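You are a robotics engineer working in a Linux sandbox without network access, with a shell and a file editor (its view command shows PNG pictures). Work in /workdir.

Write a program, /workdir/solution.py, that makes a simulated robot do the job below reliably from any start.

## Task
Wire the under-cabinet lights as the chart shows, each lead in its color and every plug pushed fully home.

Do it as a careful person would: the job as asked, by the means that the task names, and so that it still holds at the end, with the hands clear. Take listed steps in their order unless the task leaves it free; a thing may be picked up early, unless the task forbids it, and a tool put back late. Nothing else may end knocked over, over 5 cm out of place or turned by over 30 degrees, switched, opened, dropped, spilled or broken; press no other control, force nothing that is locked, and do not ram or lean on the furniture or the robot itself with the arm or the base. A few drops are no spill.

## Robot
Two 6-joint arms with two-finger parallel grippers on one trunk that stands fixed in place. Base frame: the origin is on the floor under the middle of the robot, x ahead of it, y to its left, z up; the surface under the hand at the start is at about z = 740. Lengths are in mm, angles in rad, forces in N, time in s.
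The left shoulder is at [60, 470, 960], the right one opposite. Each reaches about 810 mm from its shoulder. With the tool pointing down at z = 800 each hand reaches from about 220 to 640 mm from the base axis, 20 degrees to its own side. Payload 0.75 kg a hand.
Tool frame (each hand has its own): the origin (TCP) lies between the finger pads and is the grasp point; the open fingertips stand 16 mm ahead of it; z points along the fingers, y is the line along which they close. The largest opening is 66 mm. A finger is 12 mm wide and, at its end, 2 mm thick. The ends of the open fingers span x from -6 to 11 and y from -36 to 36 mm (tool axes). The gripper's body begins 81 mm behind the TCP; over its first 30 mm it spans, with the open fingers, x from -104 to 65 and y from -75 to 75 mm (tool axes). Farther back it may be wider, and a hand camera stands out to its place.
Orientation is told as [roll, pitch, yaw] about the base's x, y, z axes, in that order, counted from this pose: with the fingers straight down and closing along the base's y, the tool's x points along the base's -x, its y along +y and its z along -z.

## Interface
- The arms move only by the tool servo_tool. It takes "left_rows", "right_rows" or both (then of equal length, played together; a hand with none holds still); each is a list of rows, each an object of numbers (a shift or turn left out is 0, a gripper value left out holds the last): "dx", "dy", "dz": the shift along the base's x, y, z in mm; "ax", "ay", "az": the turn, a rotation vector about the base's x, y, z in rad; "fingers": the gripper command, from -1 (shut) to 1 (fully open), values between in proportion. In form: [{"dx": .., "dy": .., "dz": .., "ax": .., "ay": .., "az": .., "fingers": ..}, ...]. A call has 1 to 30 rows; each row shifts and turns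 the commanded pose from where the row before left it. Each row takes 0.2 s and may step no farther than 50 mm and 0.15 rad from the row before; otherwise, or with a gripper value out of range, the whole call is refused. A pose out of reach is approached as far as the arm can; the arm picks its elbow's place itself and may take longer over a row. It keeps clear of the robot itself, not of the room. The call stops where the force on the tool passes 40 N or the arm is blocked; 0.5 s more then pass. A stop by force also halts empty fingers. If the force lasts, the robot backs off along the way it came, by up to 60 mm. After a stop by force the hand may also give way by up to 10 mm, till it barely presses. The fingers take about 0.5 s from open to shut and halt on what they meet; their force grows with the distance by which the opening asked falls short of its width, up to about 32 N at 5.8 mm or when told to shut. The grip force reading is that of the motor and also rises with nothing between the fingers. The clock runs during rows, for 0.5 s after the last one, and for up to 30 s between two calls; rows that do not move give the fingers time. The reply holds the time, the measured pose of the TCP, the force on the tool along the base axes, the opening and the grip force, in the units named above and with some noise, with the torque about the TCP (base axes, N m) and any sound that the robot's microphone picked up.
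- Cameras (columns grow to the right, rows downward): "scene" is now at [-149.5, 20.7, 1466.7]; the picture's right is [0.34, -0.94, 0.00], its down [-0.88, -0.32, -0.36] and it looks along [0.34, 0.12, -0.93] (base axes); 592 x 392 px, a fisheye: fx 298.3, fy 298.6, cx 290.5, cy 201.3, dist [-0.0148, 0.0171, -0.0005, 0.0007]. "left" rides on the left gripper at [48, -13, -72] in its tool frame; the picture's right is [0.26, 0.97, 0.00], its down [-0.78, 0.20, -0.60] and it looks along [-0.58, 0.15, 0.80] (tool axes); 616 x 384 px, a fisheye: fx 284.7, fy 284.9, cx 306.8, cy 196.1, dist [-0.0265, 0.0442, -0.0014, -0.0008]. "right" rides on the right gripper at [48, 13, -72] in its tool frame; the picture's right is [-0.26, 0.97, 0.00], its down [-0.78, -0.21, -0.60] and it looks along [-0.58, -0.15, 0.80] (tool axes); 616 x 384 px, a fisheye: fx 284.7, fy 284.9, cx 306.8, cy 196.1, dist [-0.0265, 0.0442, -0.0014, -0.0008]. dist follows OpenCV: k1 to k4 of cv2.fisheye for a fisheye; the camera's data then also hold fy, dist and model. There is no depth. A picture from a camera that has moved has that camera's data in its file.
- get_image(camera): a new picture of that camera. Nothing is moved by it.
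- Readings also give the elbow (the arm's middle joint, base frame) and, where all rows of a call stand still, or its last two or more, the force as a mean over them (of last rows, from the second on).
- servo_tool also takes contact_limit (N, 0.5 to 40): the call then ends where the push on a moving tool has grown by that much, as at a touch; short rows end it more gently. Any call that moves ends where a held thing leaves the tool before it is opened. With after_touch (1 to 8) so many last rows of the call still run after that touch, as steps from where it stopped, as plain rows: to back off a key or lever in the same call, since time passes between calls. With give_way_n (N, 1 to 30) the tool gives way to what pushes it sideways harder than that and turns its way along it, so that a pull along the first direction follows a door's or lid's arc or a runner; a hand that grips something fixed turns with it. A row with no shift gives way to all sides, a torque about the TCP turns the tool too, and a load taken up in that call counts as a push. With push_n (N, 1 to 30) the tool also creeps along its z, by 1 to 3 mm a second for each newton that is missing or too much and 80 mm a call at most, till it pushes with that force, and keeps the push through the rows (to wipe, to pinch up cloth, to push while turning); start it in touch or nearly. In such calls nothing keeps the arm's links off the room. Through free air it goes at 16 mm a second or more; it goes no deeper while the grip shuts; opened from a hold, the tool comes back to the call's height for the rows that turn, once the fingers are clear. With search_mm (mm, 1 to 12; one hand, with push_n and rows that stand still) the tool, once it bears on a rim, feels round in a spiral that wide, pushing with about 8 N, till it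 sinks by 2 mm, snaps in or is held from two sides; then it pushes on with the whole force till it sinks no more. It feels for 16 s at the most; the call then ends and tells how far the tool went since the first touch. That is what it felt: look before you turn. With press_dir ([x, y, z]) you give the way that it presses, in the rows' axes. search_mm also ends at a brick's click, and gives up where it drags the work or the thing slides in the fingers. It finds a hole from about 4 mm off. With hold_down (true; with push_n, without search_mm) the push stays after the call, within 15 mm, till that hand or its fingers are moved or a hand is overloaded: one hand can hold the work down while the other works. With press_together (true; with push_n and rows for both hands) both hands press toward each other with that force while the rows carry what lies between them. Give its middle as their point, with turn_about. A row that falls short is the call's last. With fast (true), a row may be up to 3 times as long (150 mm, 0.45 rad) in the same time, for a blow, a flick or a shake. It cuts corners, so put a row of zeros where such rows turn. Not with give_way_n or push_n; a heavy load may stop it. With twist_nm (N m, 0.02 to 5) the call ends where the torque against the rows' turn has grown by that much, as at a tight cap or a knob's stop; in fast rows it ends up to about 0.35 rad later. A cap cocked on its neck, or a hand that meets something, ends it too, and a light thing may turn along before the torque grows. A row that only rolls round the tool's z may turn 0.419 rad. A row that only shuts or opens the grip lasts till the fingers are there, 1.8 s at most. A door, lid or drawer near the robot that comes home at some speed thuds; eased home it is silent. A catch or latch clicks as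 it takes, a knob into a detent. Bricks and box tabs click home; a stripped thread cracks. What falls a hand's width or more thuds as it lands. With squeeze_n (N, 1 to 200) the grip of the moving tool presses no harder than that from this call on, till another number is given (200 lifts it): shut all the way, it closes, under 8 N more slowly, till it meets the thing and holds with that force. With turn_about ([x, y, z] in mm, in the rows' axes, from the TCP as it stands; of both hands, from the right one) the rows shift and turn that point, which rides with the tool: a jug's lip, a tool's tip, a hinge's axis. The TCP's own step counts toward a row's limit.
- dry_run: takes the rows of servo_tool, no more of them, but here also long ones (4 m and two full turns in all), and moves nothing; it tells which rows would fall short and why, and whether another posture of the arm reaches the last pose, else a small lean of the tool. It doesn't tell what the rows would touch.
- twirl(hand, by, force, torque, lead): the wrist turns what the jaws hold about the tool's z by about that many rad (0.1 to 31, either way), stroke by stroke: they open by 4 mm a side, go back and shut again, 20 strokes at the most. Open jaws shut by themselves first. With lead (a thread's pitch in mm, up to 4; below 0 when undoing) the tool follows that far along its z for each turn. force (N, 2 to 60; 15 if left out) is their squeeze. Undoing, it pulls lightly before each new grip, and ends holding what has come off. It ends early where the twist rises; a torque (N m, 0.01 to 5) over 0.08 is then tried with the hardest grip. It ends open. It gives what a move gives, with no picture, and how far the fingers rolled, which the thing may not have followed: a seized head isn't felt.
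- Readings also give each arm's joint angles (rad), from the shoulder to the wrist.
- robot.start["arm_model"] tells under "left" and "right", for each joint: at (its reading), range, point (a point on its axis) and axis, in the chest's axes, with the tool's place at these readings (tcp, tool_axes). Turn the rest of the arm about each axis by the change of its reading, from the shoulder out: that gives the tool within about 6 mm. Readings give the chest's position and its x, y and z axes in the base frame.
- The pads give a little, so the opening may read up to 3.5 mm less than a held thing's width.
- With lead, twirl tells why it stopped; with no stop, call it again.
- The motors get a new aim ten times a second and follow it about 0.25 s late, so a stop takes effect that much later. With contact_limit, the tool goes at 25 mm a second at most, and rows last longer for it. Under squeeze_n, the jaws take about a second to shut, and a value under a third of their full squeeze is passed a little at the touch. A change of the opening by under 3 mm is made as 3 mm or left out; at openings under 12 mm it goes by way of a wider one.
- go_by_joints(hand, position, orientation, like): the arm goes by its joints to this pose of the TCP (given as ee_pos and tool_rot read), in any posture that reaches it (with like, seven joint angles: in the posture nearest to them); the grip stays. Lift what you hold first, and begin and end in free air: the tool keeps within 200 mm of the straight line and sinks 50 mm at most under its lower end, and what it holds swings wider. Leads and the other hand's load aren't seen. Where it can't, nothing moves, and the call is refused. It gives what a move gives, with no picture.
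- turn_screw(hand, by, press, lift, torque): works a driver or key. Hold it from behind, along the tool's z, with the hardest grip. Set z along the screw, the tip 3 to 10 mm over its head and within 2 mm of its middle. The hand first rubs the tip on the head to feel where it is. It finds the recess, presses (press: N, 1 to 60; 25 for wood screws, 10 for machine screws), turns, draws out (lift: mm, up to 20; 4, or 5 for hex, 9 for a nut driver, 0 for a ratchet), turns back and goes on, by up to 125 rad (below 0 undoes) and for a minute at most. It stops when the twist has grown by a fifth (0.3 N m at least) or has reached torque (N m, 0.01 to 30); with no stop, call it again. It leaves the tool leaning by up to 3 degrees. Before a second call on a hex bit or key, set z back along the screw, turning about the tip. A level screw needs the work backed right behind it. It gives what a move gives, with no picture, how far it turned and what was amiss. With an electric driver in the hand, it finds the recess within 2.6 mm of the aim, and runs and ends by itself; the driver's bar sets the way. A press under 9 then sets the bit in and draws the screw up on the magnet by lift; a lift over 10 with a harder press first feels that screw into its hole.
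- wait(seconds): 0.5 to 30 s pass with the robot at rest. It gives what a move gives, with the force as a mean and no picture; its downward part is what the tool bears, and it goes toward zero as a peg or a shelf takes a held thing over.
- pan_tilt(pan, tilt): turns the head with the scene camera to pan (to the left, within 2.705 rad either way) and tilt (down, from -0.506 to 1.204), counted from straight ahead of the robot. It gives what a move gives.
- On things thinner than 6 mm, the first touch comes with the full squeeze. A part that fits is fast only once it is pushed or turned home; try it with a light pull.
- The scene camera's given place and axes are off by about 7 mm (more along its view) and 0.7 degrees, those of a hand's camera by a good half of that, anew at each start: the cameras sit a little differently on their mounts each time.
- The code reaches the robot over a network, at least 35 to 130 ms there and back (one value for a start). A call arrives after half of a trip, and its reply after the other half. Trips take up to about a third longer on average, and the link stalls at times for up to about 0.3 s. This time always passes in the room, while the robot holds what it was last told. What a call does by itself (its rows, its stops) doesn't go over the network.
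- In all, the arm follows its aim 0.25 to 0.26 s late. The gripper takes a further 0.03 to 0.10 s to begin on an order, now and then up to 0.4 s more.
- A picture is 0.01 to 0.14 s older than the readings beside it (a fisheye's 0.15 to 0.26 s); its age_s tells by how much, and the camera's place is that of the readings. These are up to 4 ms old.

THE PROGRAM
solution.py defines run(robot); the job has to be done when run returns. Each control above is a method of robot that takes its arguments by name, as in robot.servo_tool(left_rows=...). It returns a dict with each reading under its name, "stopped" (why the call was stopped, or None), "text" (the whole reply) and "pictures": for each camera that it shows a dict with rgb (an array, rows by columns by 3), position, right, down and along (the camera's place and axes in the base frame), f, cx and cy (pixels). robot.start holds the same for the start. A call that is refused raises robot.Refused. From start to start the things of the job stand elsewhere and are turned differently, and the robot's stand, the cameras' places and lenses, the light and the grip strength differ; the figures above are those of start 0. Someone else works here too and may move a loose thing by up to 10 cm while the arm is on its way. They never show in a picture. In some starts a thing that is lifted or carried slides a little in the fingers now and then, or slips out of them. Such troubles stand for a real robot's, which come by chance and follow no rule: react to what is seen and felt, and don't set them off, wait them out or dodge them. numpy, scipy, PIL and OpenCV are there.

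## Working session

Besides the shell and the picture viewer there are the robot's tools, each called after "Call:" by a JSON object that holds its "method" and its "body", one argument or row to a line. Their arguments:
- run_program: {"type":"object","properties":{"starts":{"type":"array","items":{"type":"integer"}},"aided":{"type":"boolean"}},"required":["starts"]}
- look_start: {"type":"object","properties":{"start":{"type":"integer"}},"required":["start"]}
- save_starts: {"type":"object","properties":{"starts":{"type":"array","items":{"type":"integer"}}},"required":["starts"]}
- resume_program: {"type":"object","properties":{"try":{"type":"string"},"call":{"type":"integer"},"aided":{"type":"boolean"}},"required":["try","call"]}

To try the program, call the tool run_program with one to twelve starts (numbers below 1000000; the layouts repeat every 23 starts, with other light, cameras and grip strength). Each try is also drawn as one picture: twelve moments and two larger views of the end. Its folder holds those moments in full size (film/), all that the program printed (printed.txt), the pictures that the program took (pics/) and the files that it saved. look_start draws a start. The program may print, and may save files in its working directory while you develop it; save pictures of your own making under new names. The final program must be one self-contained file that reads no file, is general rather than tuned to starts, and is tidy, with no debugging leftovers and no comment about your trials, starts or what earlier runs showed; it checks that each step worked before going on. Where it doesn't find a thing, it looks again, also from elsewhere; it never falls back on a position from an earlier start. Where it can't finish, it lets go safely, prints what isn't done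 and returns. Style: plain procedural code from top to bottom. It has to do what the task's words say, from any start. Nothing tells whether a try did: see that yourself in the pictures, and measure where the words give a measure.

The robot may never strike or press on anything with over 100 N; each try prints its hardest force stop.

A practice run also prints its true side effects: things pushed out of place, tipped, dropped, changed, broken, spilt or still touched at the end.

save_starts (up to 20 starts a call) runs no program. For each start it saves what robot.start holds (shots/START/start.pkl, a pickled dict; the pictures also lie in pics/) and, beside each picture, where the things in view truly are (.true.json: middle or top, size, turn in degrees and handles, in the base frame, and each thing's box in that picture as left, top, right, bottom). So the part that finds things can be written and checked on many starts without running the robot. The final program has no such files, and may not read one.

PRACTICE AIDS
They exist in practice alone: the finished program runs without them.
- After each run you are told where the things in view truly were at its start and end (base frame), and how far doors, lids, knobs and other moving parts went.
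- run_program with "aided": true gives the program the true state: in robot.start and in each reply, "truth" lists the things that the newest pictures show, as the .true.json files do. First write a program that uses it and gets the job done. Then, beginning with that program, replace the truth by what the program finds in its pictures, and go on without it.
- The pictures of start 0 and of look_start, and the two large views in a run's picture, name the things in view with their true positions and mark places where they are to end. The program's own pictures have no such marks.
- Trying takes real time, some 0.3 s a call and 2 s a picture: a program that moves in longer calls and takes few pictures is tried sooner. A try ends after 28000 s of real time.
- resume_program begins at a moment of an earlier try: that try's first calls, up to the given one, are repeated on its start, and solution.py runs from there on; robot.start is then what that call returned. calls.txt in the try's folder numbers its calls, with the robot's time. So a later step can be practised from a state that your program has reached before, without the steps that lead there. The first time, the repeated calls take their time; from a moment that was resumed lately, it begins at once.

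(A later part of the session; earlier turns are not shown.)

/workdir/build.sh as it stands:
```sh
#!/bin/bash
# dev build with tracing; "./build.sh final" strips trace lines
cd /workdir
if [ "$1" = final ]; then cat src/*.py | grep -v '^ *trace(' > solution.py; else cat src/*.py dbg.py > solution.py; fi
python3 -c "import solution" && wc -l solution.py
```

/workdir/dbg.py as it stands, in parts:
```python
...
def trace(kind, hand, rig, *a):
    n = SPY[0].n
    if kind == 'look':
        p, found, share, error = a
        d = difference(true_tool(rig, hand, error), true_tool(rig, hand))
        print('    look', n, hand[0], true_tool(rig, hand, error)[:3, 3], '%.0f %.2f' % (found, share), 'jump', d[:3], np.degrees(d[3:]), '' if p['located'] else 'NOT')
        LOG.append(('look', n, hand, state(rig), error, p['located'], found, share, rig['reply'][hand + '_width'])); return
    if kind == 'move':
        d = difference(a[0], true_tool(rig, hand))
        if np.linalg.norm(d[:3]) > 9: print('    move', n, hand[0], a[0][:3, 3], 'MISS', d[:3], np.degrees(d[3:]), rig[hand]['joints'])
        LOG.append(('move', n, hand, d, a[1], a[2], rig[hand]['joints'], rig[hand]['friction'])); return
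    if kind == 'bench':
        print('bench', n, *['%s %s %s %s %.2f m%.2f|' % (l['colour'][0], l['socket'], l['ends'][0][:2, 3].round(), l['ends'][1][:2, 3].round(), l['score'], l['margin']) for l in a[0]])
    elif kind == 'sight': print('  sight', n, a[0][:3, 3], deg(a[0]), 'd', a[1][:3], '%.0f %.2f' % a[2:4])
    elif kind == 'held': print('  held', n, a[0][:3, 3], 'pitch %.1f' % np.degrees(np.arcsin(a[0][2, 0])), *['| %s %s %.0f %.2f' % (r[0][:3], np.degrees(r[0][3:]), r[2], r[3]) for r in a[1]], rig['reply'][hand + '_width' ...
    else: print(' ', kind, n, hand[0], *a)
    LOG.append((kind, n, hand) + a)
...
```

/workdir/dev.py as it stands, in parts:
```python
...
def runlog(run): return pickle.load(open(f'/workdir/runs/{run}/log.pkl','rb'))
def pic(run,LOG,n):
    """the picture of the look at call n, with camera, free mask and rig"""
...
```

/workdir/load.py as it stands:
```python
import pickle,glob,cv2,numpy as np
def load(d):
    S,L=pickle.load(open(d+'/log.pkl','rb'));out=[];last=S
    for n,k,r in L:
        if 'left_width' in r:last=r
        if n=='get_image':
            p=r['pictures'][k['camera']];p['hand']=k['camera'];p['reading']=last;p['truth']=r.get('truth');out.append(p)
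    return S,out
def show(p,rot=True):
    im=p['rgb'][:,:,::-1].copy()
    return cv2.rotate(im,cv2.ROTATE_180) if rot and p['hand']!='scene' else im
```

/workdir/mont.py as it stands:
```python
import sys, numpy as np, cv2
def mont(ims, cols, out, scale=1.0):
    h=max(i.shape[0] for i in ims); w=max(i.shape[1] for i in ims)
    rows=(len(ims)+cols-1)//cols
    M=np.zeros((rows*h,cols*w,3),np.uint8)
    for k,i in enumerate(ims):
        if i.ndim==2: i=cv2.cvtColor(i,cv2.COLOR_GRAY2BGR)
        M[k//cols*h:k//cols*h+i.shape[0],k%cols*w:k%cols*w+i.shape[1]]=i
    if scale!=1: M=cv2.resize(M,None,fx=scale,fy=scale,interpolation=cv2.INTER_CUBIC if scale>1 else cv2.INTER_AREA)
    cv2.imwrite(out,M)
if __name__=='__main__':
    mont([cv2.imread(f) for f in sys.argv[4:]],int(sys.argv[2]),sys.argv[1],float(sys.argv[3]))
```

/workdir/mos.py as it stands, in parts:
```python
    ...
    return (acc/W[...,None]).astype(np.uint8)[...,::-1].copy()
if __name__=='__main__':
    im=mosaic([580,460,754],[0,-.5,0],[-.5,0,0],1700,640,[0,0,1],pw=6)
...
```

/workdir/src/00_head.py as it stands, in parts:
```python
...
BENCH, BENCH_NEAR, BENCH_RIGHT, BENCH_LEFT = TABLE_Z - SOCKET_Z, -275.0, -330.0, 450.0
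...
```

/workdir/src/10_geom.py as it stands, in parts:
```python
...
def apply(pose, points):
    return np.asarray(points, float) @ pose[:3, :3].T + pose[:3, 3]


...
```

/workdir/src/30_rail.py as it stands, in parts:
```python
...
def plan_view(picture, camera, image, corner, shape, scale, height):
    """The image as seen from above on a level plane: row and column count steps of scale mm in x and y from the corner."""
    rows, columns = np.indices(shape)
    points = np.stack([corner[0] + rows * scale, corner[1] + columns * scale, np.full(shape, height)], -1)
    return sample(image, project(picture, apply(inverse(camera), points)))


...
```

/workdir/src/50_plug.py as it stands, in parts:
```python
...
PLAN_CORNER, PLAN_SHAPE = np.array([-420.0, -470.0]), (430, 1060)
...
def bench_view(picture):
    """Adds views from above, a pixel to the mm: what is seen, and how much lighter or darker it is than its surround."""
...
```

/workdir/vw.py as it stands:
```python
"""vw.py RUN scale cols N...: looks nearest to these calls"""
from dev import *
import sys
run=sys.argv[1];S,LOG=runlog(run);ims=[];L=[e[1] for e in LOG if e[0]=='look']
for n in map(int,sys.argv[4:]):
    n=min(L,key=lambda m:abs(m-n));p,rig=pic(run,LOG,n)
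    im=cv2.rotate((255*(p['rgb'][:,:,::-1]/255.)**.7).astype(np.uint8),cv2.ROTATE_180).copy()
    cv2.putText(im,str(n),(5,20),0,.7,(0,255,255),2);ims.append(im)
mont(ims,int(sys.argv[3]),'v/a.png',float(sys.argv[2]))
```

```bash
cd /workdir && ./build.sh; awk "/bench 326 /{f=1} f{print} f&&/bench 518/{exit}" runs/016_start5/printed.txt | grep -v "push\|held\|look.*[0-9] $" | sed 's/np.float64//g; s/array//g; s/stopped in row/row/; s/the force on the tool passed its limit at//; s/(the readings are.*//' | cut -c1-200; python3 - <<'E'
import pickle
S,LOG=pickle.load(open('runs/016_start5/log.pkl','rb'))
for e in LOG:
    if e[0]=='call' and e[1] in (450,453,454,456): print(e[1],e[4]['text'][:420].replace('\n',' '))
E
python3 vw.py 016_start5 1 3 323 320 372 379 442 449
```

```text
1260 solution.py
bench 326 b None [-129.  288.] [-145.  377.] 0.52 m0.22|
  plan 326 p ('splitter', 'IN') [-128.7  288.   -25. ] ((0.35745095784636816), 'left', (0.3490658503988659), 0, 28.0) None
    look 330 l [-150.2  286.1   34.9] 90 0.85 jump [-0.6  1.  -0.1] [0.1 0.1 0.1] 
  sight 330 [-128.1  288.7  -25.5] [14.4  0.4 -0.6] d [ 0.7  0.5 -0.5] 45 0.81
    look 333 l [-136.7  287.3    6.3] 102 0.89 jump [-0.1  0.3  0.1] [ 0.1  0.  -0. ] 
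  sight 333 [-128.1  289.   -25.3] [14.7  2.1 -1.1] d [0.1 0.3 0.2] 45 0.80
  down 335 l [ 0.6 -1.  -0.5  0.  -0.  -0. ]
  shut 336 l 13.0
  back 336 l 0.0
    look 339 l [-129.6  291.6   22.5] 102 0.88 jump [0.3 0.  0.1] [ 0. -0. -0.] 
    look 342 l [-53.1  46.3   6. ] 211 0.81 jump [-0.5 -1.5 -0.1] [-0.2 -0.   0.1] 
    look 345 l [-35.5  44.6  12. ] 246 0.82 jump [ 0.3  0.2 -0.1] [ 0. -0.  0.] 
  aimed 349 l [-2.7  0.1  0.8]
  HEARD 354 snap
  eased 355 l [10.4 -0.2 -0.4]
  done 357 l ('splitter', 'IN') True
    look 360 l [-225.8  -44.   165.7] 78 0.74 jump [-0.1 -0.1 -0.8] [ 0.   0.1 -0.1] 
    move 361 l [-230.1   96.   160. ] MISS [-0.4  3.3 -9.1] [ 0.3  0.1 -0.4] [0.9 0.1 1.8 0.2 1.3 0.9]
    look 363 l [-230.7   94.6  169.1] 189 0.78 jump [-0.2  0.1  0. ] [0. 0. 0.] 
    look 366 l [-231.5  236.1  166.8] 238 0.81 jump [ 0. -0.  0.] [ 0.  -0.  -0.1] 
    look 369 l [-232.1  368.8  161.2] 145 0.78 jump [0.4 0.  0.2] [ 0.  -0.1 -0. ] 
    move 370 r [-230.1 -131.   160. ] MISS [0.2 6.2 7.3] [ 1.1 -0.1  0.2] [1.  0.5 1.4 0.2 1.5 1. ]
    look 372 r [-230.1 -135.2  152.8] 60 0.75 jump [-0.7  0.5 -0.3] [-0.  0.  0.] 
    look 375 r [-227.4 -261.8  162.8] 33 0.91 jump [-0.2 -0.7  0.4] [ 0. -0. -0.] 
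bench 375 b ('splitter', 'IN') [-14.  44.] [-135.  302.] 1.47 m1.47|
  plan 375 p ('dimmer', 'OUT') [-134.6  301.9  -25. ] ((3.8783798991065114e-05), 'left', (0.3490658503988659), 0, 28.0) None
    look 379 l [-141.   287.5   35.5] 58 0.95 jump [-0.9  0.6 -0.5] [-0.1  0.1  0.1] 
  sight 379 [-134.4  302.8  -26.7] [73.   3.5 -0.3] d [ 1.   0.  -1.7] 31 0.55
    look 382 l [-138.2  296.2    6.4] 5 0.75 jump [-0.  -0.1  0. ] [-0. -0.  0.] NOT
  sight 382 [-134.7  303.4  -27.1] [73.6  4.9 -0.7] d [ 0.4  0.4 -0.5] 28 0.51
  down 384 l [ 0.2 -0.7 -0.7  0.  -0.  -0. ]
  shut 385 l 13.0
  back 385 l 0.0
    look 388 l [-136.7  304.4   19.9] 7 0.70 jump [0.1 0.1 0.4] [ 0. -0. -0.] NOT
    look 391 l [-48.2 224.7  14.2] 83 0.87 jump [0.8 0.1 0.8] [ 0.  -0.2 -0.2] 
    look 394 l [-35.1 224.9  11.9] 84 0.85 jump [-0.4 -0.4 -0.2] [-0.   0.1  0.1] 
  aimed 400 l [-4.2  0.6  0.4]
  eased 403 l [ 1.9 -0.1  2.4]
    look 406 l [-49.1 223.   13.7] 84 0.86 jump [0.1 0.4 0.2] [ 0.1 -0.  -0.1] 
    look 409 l [-34.8 224.   18.5] 72 0.77 jump [-0.1 -0.1 -0.2] [-0.1  0.   0. ] 
  aimed 413 l [-3.4  0.1 -0.3]
  STOP 419 row 2 (left hand):  40 N 
  STOP 420 row 2 (left hand):  40 N 
  STOP 421 row 2 (left hand):  40 N 
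  eased 422 l [ 9.9 -0.  -1.2]
    look 427 l [-25.9 224.2  71. ] 244 0.90 jump [-0.2 -0.2 -0. ] [-0.   0.   0.2] 
  socket 427 l ('dimmer', 'OUT') (([-0.7, -0.3, -0.2]), 27, (0.86)) (([-4.5, -0.6, -0. ]), 12, (0.38))
  done 427 l ('dimmer', 'OUT') True
    look 430 l [-226.2  -41.5  159.4] 75 0.75 jump [ 0.   0.3 -0.4] [ 0.1  0.  -0. ] 
    look 433 l [-228.2   95.2  164.6] 151 0.74 jump [-0.2  0.  -0. ] [ 0. -0. -0.] 
    look 436 l [-230.9  233.1  165.8] 200 0.81 jump [ 0.1  0.1 -0.1] [ 0.1 -0.  -0.1] 
    look 439 l [-231.8  371.5  163.3] 156 0.85 jump [0.6 0.  0.4] [-0.  -0.1  0. ] 
    move 440 r [-230.1 -131.   160. ] MISS [3.8 2.6 9.7] [ 1.3 -0.5  0.1] [1.  0.5 1.3 0.2 1.5 1. ]
    look 442 r [-233.9 -131.5  149.5] 60 0.74 jump [-0.   0.2 -0.9] [-0.   0.   0.1] 
    look 445 r [-234.1 -259.7  156.9] 32 0.36 jump [-5.6 -1.2 -3.5] [-0.5  0.8  0.8] NOT
bench 445 b None [-106.  213.] [-282.  401.] 0.06 m0.06|
  plan 445 p ('driver', 'OUT') [-282.4  401.3  -25. ] ((0.12635839900743137), 'left', (0.3490658503988659), 0, 28.0) None
    move 447 l [-279.5  382.8   37.2] MISS [-10.4   2.9 -63.1] [ 6.3 -6.2 24.9] [ 0.3 -0.4  2.6 -0.2  1.   1.8]
    look 449 l [-270.3  380.6   99.6] 2 0.66 jump [-0.6  0.2 -0.4] [0.  0.2 0. ] NOT
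  sight 449 [-280.5  410.6  -23.9] [92.3  3.   0. ] d [ 8.8 -3.4  1.1] 22 0.51
    move 450 l [-280.2  402.5    9.1] MISS [-12.5   0.9 -65.8] [ 5.2 -7.3 25.3] [ 0.2 -0.3  2.7 -0.3  0.8  1.6]
    look 452 l [-268.8  402.7   74.2] 4 0.78 jump [-0.6  0.5 -0.1] [0.  0.1 0.2] NOT
  sight 452 [-281.9  412.2  -22.8] [98.7  0.7 -0. ] d [1.7 1.4 1.1] 32 0.58
    move 453 l [-280.9  405.9    5.5] MISS [-13.1   2.9 -64.1] [ 6.  -6.1 25.2] [ 0.2 -0.3  2.7 -0.3  0.8  1.7]
    move 454 l [-280.9  405.9    5.5] MISS [-11.2   2.5 -64.5] [ 6.1 -6.3 25.5] [ 0.2 -0.3  2.7 -0.3  0.8  1.7]
    move 455 l [-281.7  411.3   -9.5] MISS [-14.3   3.6 -74. ] [ 6.5 -7.3 28.8] [ 0.1 -0.2  2.7 -0.3  0.8  1.7]
    move 457 l [-281.7  411.3   -9.5] MISS [-12.3   1.9 -76.2] [ 7.2 -7.6 30.2] [ 0.1 -0.3  2.7 -0.3  0.8  1.6]
    move 459 l [-281.7  411.3   -9.5] MISS [-15.    1.7 -74.8] [ 7.3 -7.3 31.2] [ 0.1 -0.3  2.7 -0.3  0.8  1.6]
  down 459 l [-15.    1.7 -74.8   0.1  -0.1   0.5]
  shut 460 l 0.0
    move 462 l [-266.2  399.1  108.6] MISS [ -7.4   5.  -65.3] [ 9.1 -9.7 30.1] [ 0.  -0.5  2.4 -0.   1.3  0.7]
    move 463 l [-230.1  -41.   160. ] MISS [ -7.1   9.6 -54.9] [  7.8 -10.1  30.2] [1.  0.6 0.9 0.4 1.8 0.5]
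    look 465 l [-223.3  -51.5  215.7] 123 0.65 jump [-0.6  0.2  0.2] [-0.   0.1 -0.2] 
    move 466 l [-230.1   96.   160. ] MISS [-11.6  10.2 -57.4] [  8.1 -10.2  30.6] [0.8 0.2 1.6 0.3 1.7 0.3]
    look 468 l [-218.4   87.5  217.9] 65 0.76 jump [0.2 0.4 0.5] [-0.   0.   0.1] 
    move 469 l [-230.1  233.   160. ] MISS [-11.2  10.5 -63.9] [  8.5 -10.2  30.8] [ 0.5 -0.1  1.9  0.3  1.7 -0. ]
    look 471 l [-218.3  224.6  223. ] 112 0.74 jump [ 0.3 -0.4 -0.2] [ 0.  -0.1 -0.1] 
    move 472 l [-230.1  370.   160. ] MISS [-11.9  11.9 -67.2] [ 9.1 -9.5 31. ] [ 0.1 -0.2  2.   0.1  1.7 -0.4]
    look 474 l [-218.3  359.5  226.8] 181 0.71 jump [ 0.4 -0.  -0.1] [ 0.1 -0.1  0. ] 
    move 475 l [-227.   355.1  163. ] MISS [-10.1   7.7 -65.8] [ 2.5 -9.5 32.3] [ 0.1 -0.3  2.1  0.1  1.6 -0.4]
    move 476 r [-230.1 -131.   160. ] MISS [0.8 4.3 9.2] [ 1.  -0.2  0.3] [1.  0.5 1.4 0.2 1.4 1. ]
    look 478 r [-230.2 -133.5  150.8] 58 0.80 jump [ 0.3 -0.  -0.2] [-0. -0.  0.] 
    look 481 r [-228.1 -258.4  161.6] 30 0.83 jump [-0.  -0.4  0.5] [ 0.1 -0.  -0. ] 
bench 481 b None [-105.  213.] [-139.  123.] 0.51 m0.51|
  plan 481 p ('driver', 'OUT') [-105.4  212.6  -25. ] ((3.1854307169247202), 'left', (0.3490658503988659), -5, 28.0) None
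    move 483 l [-127.7  220.8   37.2] MISS [ -9.2   1.7 -64.8] [-12.8  -6.   30.7] [ 0.5  0.1  2.2 -0.   0.8 -0.3]
    look 485 l [-118.8  219.6  101.2] 240 0.86 jump [-0.3  0.3 -0.6] [-0.1  0.1  0.2] 
  sight 485 [-105.   212.3  -25.6] [-20.5  -2.1   0.1] d [ 0.5 -0.2 -0.6] 49 0.89
    move 486 l [-117.4  216.9    7.4] MISS [ -8.3   1.1 -64.5] [-13.1  -6.1  31.1] [ 0.5  0.2  2.1 -0.   0.7 -0.3]
    look 488 l [-109.3  216.2   71.5] 217 0.89 jump [-0.   0.1  0. ] [-0. -0.  0.] 
  sight 488 [-105.   212.2  -25.7] [-20.6  -3.   -0.4] d [ 0.1 -0.  -0.2] 49 0.89
    move 489 l [-115.5  216.1    2.7] MISS [ -8.8   1.5 -63.2] [-13.   -5.9  31. ] [ 0.5  0.2  2.1 -0.   0.7 -0.3]
    move 490 l [-115.5  216.1    2.7] MISS [ -8.9   1.5 -63.8] [-12.9  -6.1  31.2] [ 0.5  0.2  2.1 -0.   0.7 -0.3]
    move 492 l [-110.4  214.2  -12.4] MISS [ -9.    0.7 -65.1] [-12.9  -6.1  31.1] [ 0.5  0.2  2.1 -0.   0.7 -0.3]
    move 494 l [-110.4  214.2  -12.4] MISS [ -6.3   0.8 -63.6] [-13.1  -6.2  31.3] [ 0.5  0.2  2.1 -0.   0.6 -0.3]
    move 496 l [-110.4  214.2  -12.4] MISS [ -3.8  -0.2 -60. ] [-12.9  -6.1  30.9] [ 0.5  0.2  2.1 -0.   0.6 -0.3]
  down 496 l [ -3.8  -0.2 -60.   -0.2  -0.1   0.5]
  shut 497 l 0.0
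    move 499 l [-114.5  216.1   91.3] MISS [ -3.8   7.8 -56.2] [-12.1  -7.8  30.7] [ 0.6  0.1  1.9 -0.1  1.2 -0.8]
    move 500 l [-230.1  -41.   160. ] MISS [ -0.6   9.  -53.4] [  7.3 -10.1  30.5] [1.  0.6 1.  0.4 1.8 0.5]
    look 502 l [-230.9  -50.5  213.5] 106 0.65 jump [-0.4  0.5  0.1] [ 0.1 -0.1 -0.3] 
    move 503 l [-230.1   96.   160. ] MISS [ -2.8   8.3 -52.5] [  7.9 -10.2  30.5] [0.8 0.2 1.6 0.3 1.6 0.3]
    look 505 l [-226.7   88.6  212.8] 65 0.73 jump [0.  0.2 0.5] [-0.   0.1  0.1] 
    move 506 l [-230.1  233.   160. ] MISS [ -3.7  10.1 -58.2] [ 8.2 -9.9 30.9] [ 0.5 -0.1  1.9  0.3  1.6 -0. ]
    look 508 l [-226.1  222.9  217.9] 104 0.76 jump [ 0.4 -0.6 -0.3] [-0.  -0.1  0. ] 
    move 509 l [-230.1  370.   160. ] MISS [ -3.3   9.3 -61.6] [ 8.7 -9.7 30.8] [ 0.1 -0.2  2.1  0.1  1.7 -0.4]
    look 511 l [-226.9  362.4  220.9] 180 0.71 jump [0.2 0.1 0.1] [ 0.  -0.1 -0. ] 
    move 512 l [-227.   355.1  163. ] MISS [ -2.6   8.5 -61.3] [ 2.5 -9.6 32.2] [ 0.1 -0.4  2.2  0.1  1.5 -0.4]
    look 515 r [-232.2 -133.3  152.2] 63 0.77 jump [-0.4  0.6 -0.7] [-0.   0.  -0.1] 
    look 518 r [-230.4 -260.5  160.7] 29 0.84 jump [ 0.2 -0.5  0.2] [ 0.  -0.1 -0. ] 
bench 518 b None [-105.  212.] [-138.  122.] 0.53 m0.42|
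450 clock: 484.7 left_ee_pos: [212.1, 482.0, 844.9] left_tool_rot: [0.127, -0.19, 1.257] left_contact_force: [-0.2, -0.9, 7.0] left_torque: [0.06, 0.2, 0.09] left_width: 27.9 left_finger_force: 0.1 left_joint angles: [0.187, -0.297, 0.0, 2.714, -0.272, 0.846, 1.649] left_elbow: [29.8, 475.9, 1264.1] right_ee_pos: [262.1, -441.8, 943.2] right_tool_rot: [0.049, 0.023, -0.019] right_contact_force: [6.5, 2.1, 0.2] right_torq
453 clock: 490.9 left_ee_pos: [212.1, 483.4, 839.9] left_tool_rot: [0.122, -0.195, 1.374] left_contact_force: [-0.7, 1.0, 6.6] left_torque: [0.05, 0.24, 0.08] left_width: 27.9 left_finger_force: 0.0 left_joint angles: [0.173, -0.265, 0.0, 2.714, -0.267, 0.829, 1.751] left_elbow: [38.8, 474.0, 1264.9] right_ee_pos: [261.9, -441.9, 943.1] right_tool_rot: [0.049, 0.021, -0.021] right_contact_force: [6.1, 1.4, -0.9] right_to
454 clock: 495.5 left_ee_pos: [210.3, 483.7, 840.3] left_tool_rot: [0.124, -0.192, 1.368] left_contact_force: [0.6, 0.7, 5.9] left_torque: [0.04, 0.22, 0.09] left_width: 27.9 left_finger_force: 0.0 left_joint angles: [0.168, -0.272, 0.0, 2.717, -0.264, 0.834, 1.738] left_elbow: [36.9, 474.0, 1265.1] right_ee_pos: [261.8, -442.1, 943.2] right_tool_rot: [0.049, 0.021, -0.021] right_contact_force: [4.6, 0.3, -1.6] right_tor
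456 clock: 508.5 left_ee_pos: [211.2, 488.9, 839.9] left_tool_rot: [0.14, -0.155, 1.257] left_contact_force: [0.1, 0.9, 5.4] left_torque: [-0.06, 0.02, 0.07] left_width: 27.9 left_finger_force: 0.1 left_joint angles: [0.11, -0.274, 0.0, 2.716, -0.244, 0.822, 1.555] left_elbow: [36.0, 473.0, 1265.3] right_ee_pos: [261.5, -442.2, 943.3] right_tool_rot: [0.049, 0.019, -0.021] right_contact_force: [4.1, 1.7, -0.9] right_torq
```

View /workdir/v/a.png

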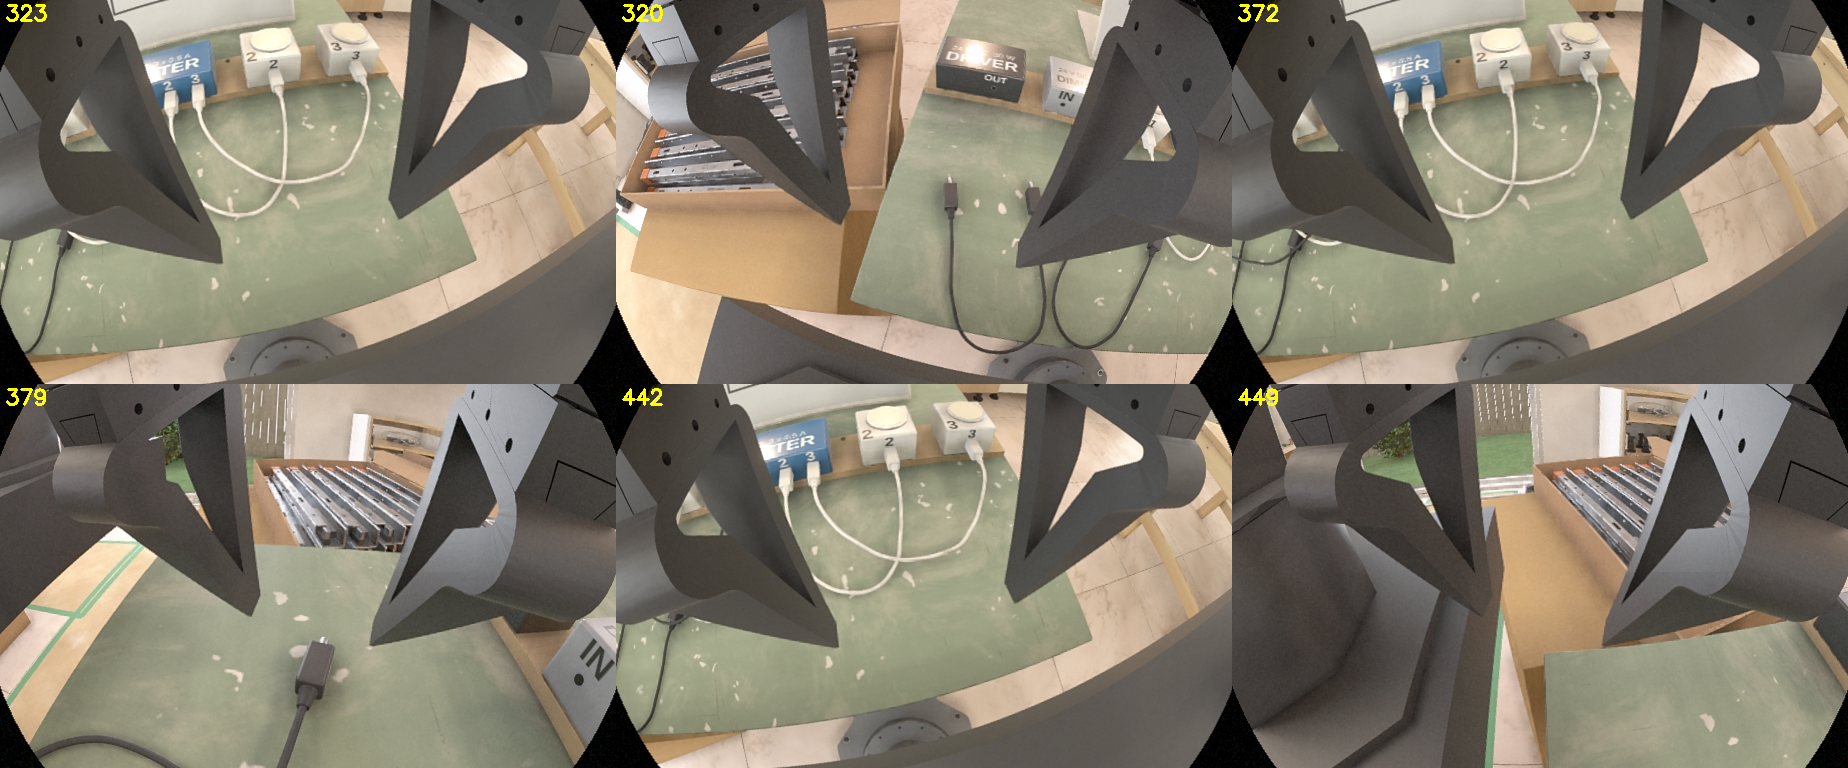

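```bash
cd /workdir && cat > bv.py <<'E'
"""bv.py RUN N...: plan view of the survey that ended at call N, with the leads found"""
from dev import *
import sys
def survey_of(run,LOG,n):
    P=[];k=max(i for i,e in enumerate(LOG) if e[0]=='bench' and e[1]==n)
    for e in LOG[k-1::-1]:
        if e[0] in('bench','plan','done','sight','held','socket','shut'): break
        if e[0]=='look' and (not P or P[-1][0]!=e[1]): P.append((e[1],)+pic(run,LOG,e[1]))
    P=[p for p in P if p[2][p[1]['hand']]['located'] or True]
    return [bench_view(p[1]) for p in P[::-1]],P[0][2],LOG[k]
def planim(P,s=2):
    acc=np.zeros(PLAN_SHAPE+(3,));w=np.zeros(PLAN_SHAPE)+1e-9;r,c=np.indices(PLAN_SHAPE)
    for p in P:
        eye=p['camera'][:3,3];k=p['seen']*np.exp(-np.hypot(r+PLAN_CORNER[0]-eye[0],c+PLAN_CORNER[1]-eye[1])/8)
        acc+=k[...,None]*plan_view(p,p['camera'],p['rgb'].astype(np.float32),PLAN_CORNER,PLAN_SHAPE,1.,BENCH+4);w+=k
    w=np.maximum(w-1e-9,1e-30)
    return cv2.resize((255*(acc/w[...,None]/255)**.75).astype(np.uint8)[:,:,::-1],None,fx=s,fy=s,interpolation=cv2.INTER_CUBIC)
def overlay(im,leads,cords,s=2):
    px=lambda q:tuple(np.int32((np.array(q[:2])-PLAN_CORNER)[::-1]*s))
    for i,l in enumerate(leads):
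        col=[(0,0,255),(255,0,0),(0,255,255),(255,0,255),(255,255,0)][i%5]
        for q in l['points']: cv2.circle(im,px(q),2,col,-1)
        for e in l['ends']: cv2.arrowedLine(im,px(apply(e,[-14,0,0])),px(apply(e,[23,0,0])),col,1)
    for c in cords:
        for q in c: cv2.circle(im,px(q),2,(0,160,0),-1)
    return cv2.rotate(im,cv2.ROTATE_180)[:int(330*s),int(120*s):-int(120*s)].copy()
if __name__=='__main__':
    ims=[]
    for a in sys.argv[1:]:
        if '_' in a: run=a;S,LOG=runlog(run);continue
        P,rig,e=survey_of(run,LOG,int(a));im=overlay(planim(P,1.15),e[3],e[4],1.15);cv2.putText(im,a,(5,20),0,.7,(0,255,255),2);ims.append(im)
        print(a,['%s %s %s %.2f m%.2f'%(l['colour'][0],l['ends'][0][:2,3].round(),l['ends'][1][:2,3].round(),l['score'],l['margin']) for l in e[3]])
    mont(ims,2,'v/a.png',1)
E
python3 bv.py 016_start12 27 80 117 207 294 344 383 911
```

```text
27 ['b [-148.   54.] [-152.  146.] 0.44 m0.44', 'b [-130.  377.] [-91. 295.] 0.44 m0.44', 'w [-81.   2.] [-81. -48.] 0.19 m0.19']
80 ['b [-130.  377.] [-91. 295.] 0.51 m0.51', 'b [-148.   55.] [-153.  143.] 0.40 m0.30', 'w [ -14. -162.] [ -84. -144.] 1.43 m0.26', 'w [-81.   2.] [-58. -85.] 0.50 m0.38', 'w [-112. -259.] [ -48. -195.] 0.47 m0.26']
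117 ['b [-130.  377.] [-91. 295.] 0.58 m0.58', 'b [-147.   55.] [-153.  147.] 0.51 m0.37', 'w [ -14. -162.] [-102.  -91.] 1.31 m0.43', 'w [-58. -84.] [-81.   2.] 0.47 m0.05', 'w [-112. -259.] [ -87. -227.] 0.46 m0.05']
207 ['b [-130.  377.] [-91. 295.] 0.57 m0.57', 'b [-147.   55.] [-152.  147.] 0.51 m0.38', 'w [ -14. -162.] [-81.   2.] 1.41 m0.12', 'w [-112. -259.] [-59. -85.] 0.44 m0.12', 'w [ -87. -227.] [-130.  -68.] 0.05 m0.05']
294 ['b [-130.  377.] [-91. 295.] 0.60 m0.60', 'b [-148.   56.] [-154.  147.] 0.55 m0.55', 'w [ -14. -162.] [-125.  -66.] 1.46 m0.77', 'w [-90.  35.] [-58. -86.] 0.53 m0.05', 'w [-112. -259.] [ -87. -227.] 0.46 m0.05']
344 ['b [-130.  377.] [-91. 295.] 0.56 m0.56', 'b [-147.   55.] [-154.  146.] 0.53 m0.47', 'w [-14. 133.] [ -58. -135.] 1.51 m1.51', 'w [ -14. -162.] [-81. -39.] 1.35 m0.19', 'w [-113. -259.] [ -87. -227.] 0.43 m0.19']
383 ['b [-130.  377.] [-91. 295.] 0.59 m0.59', 'b [-147.   55.] [-153.  145.] 0.51 m0.51', 'w [-14. 133.] [-168.  -94.] 1.56 m1.56', 'w [ -87. -227.] [-112. -259.] 0.42 m0.42']
911 []
```

View /workdir/v/a.png

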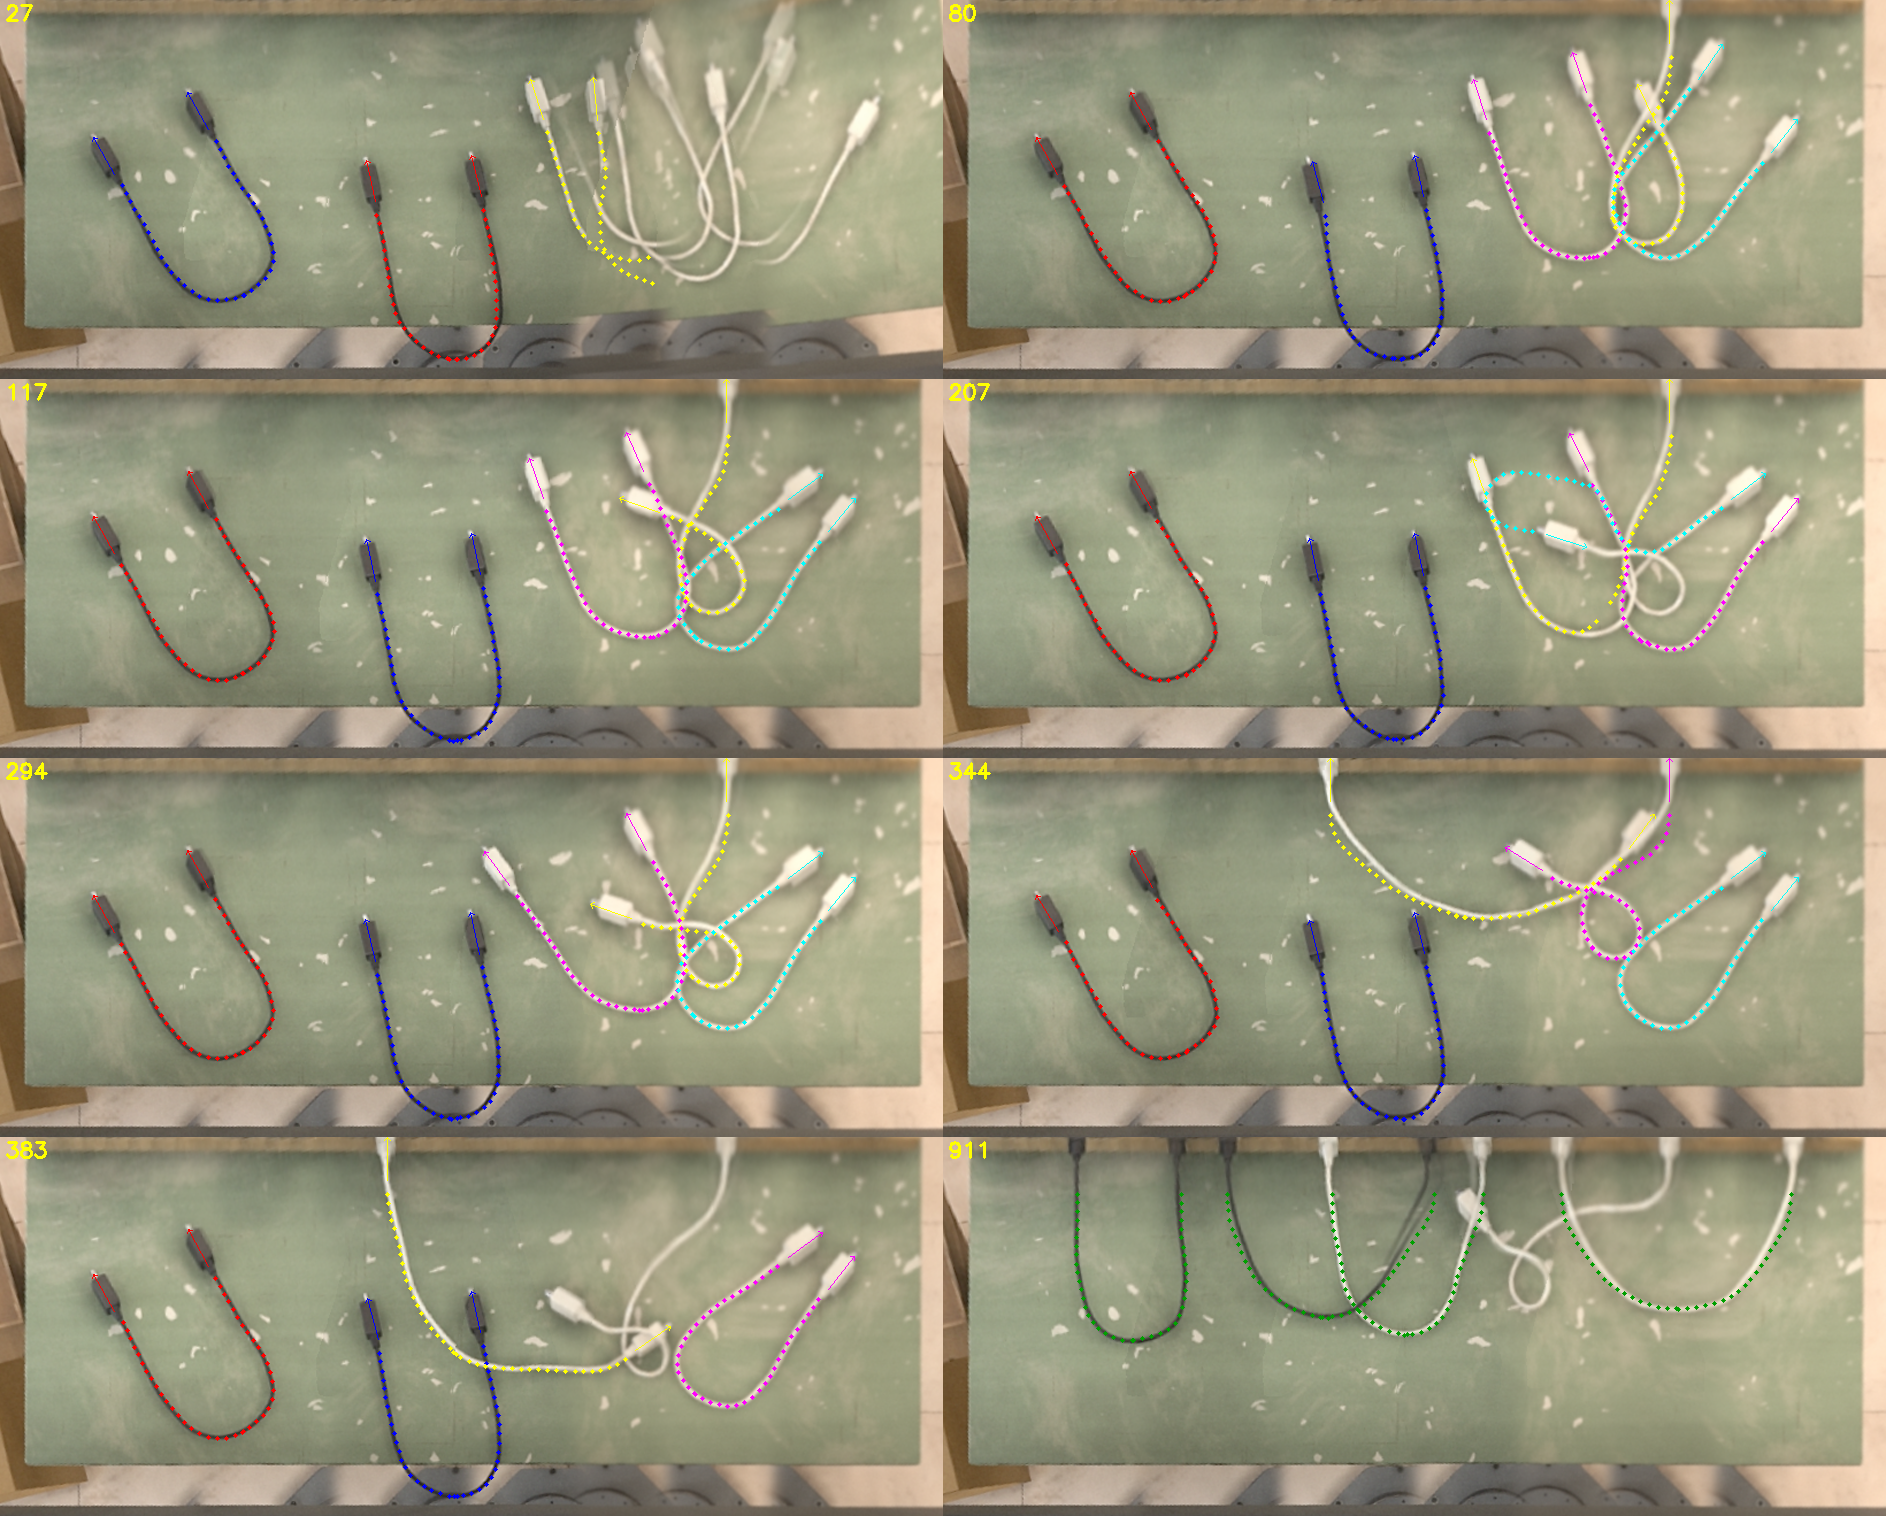

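```bash
cd /workdir && for r in runs/01[56]_*; do echo -n "${r#runs/} "; grep -m14 "look" $r/printed.txt | awk '{h=$3; for(i=4;i<=NF;i++) if($i=="jump"){printf "%s:%s/%s%s ", h,$(i-2),$(i-1),($NF=="NOT"?"N":"")}}' | cut -c1-150; echo; done; python3 vw.py 016_start12 1 3 21 24 27 9 12 74
```

```text
015_start0 l:384/0.87 l:358/0.85 l:287/0.85 l:171/0.87 r:277/0.84 r:201/0.80 r:111/0.85 l:86/0.90 l:60/0.88 l:71/0.85 l:172/0.86 l:210/0.87 l:347/0.86 l:318/0.84

015_start1 l:295/0.91 l:281/0.85 l:290/0.88 l:154/0.83 r:301/0.91 r:213/0.89 r:115/0.88 r:91/0.92 r:62/0.93 r:19/0.82N r:83/0.92 r:130/0.92 l:294/0.90 l:283/0.85

015_start2 l:302/0.80 l:275/0.81 l:145/0.78 r:322/0.86 r:250/0.83 r:114/0.87 l:123/0.82 l:66/0.92 l:148/0.86 l:93/0.85 l:193/0.89 l:145/0.90 l:198/0.90 l:268/0.8

015_start3 l:335/0.88 l:366/0.84 l:283/0.83 l:199/0.88 r:220/0.88 r:115/0.89 r:56/0.97 r:104/0.96 r:122/0.92 r:74/0.85 r:105/0.89 l:303/0.88 l:354/0.84 l:284/0.8

016_start10 l:314/0.83 l:259/0.76 l:146/0.79 r:255/0.78 r:196/0.78 r:111/0.87 l:94/0.81 l:174/0.86 l:262/0.87 l:128/0.87 l:121/0.90 l:275/0.78 l:237/0.80 l:146/0.

016_start11 l:317/0.82 l:362/0.82 l:271/0.79 l:151/0.77 r:223/0.89 r:112/0.88 l:280/0.89 l:98/0.83 l:166/0.87 l:170/0.83 l:147/0.85 l:282/0.84 l:356/0.81 l:280/0.

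016_start12 l:292/0.91 l:268/0.81 l:234/0.82 l:129/0.78 r:96/0.32N r:86/0.45N r:70/0.54N r:101/0.73 r:112/0.72 r:148/0.85 r:146/0.74 r:171/0.80 l:323/0.85 l:278/0

016_start13 l:362/0.84 l:312/0.74 l:251/0.78 l:139/0.75 r:344/0.89 r:225/0.91 r:118/0.90 r:166/0.95 r:164/0.97 r:100/0.96 r:112/0.89 r:97/0.86 l:364/0.84 l:318/0.

016_start4 l:366/0.83 l:285/0.76 l:220/0.78 l:145/0.79 r:296/0.86 r:193/0.78 r:108/0.83 l:63/0.85 l:60/0.90 l:80/0.90 l:133/0.89 l:144/0.90 l:114/0.89 l:126/0.87

016_start5 l:308/0.91 l:322/0.84 l:275/0.81 l:159/0.86 r:226/0.91 r:115/0.91 r:61/0.94 r:114/0.86 r:242/0.92 r:90/0.89 r:108/0.89 l:285/0.88 l:319/0.83 l:280/0.8

016_start6 l:294/0.85 l:319/0.72 l:249/0.74 l:131/0.70 r:263/0.87 r:161/0.84 r:110/0.86 r:86/0.91 r:87/0.90 r:108/0.91 r:156/0.91 r:185/0.93 l:338/0.81 l:324/0.7

016_start7 l:328/0.87 l:292/0.87 l:158/0.86 r:339/0.89 r:268/0.89 r:119/0.91 l:114/0.92 l:67/0.88 l:134/0.90 l:150/0.87 l:121/0.87 l:269/0.82 l:241/0.83 l:151/0.

016_start8 l:409/0.84 l:284/0.83 l:147/0.78 r:313/0.82 r:215/0.81 r:113/0.87 l:111/0.96 l:88/0.97 l:102/0.96 l:87/0.77 l:86/0.84 l:302/0.76 l:234/0.79 l:144/0.75

016_start9 l:318/0.81 l:268/0.79 l:134/0.73 r:310/0.82 r:201/0.81 r:101/0.80 l:162/0.87 l:133/0.85 l:68/0.94 l:145/0.90 l:142/0.85 l:257/0.77 l:234/0.80 l:153/0.
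```

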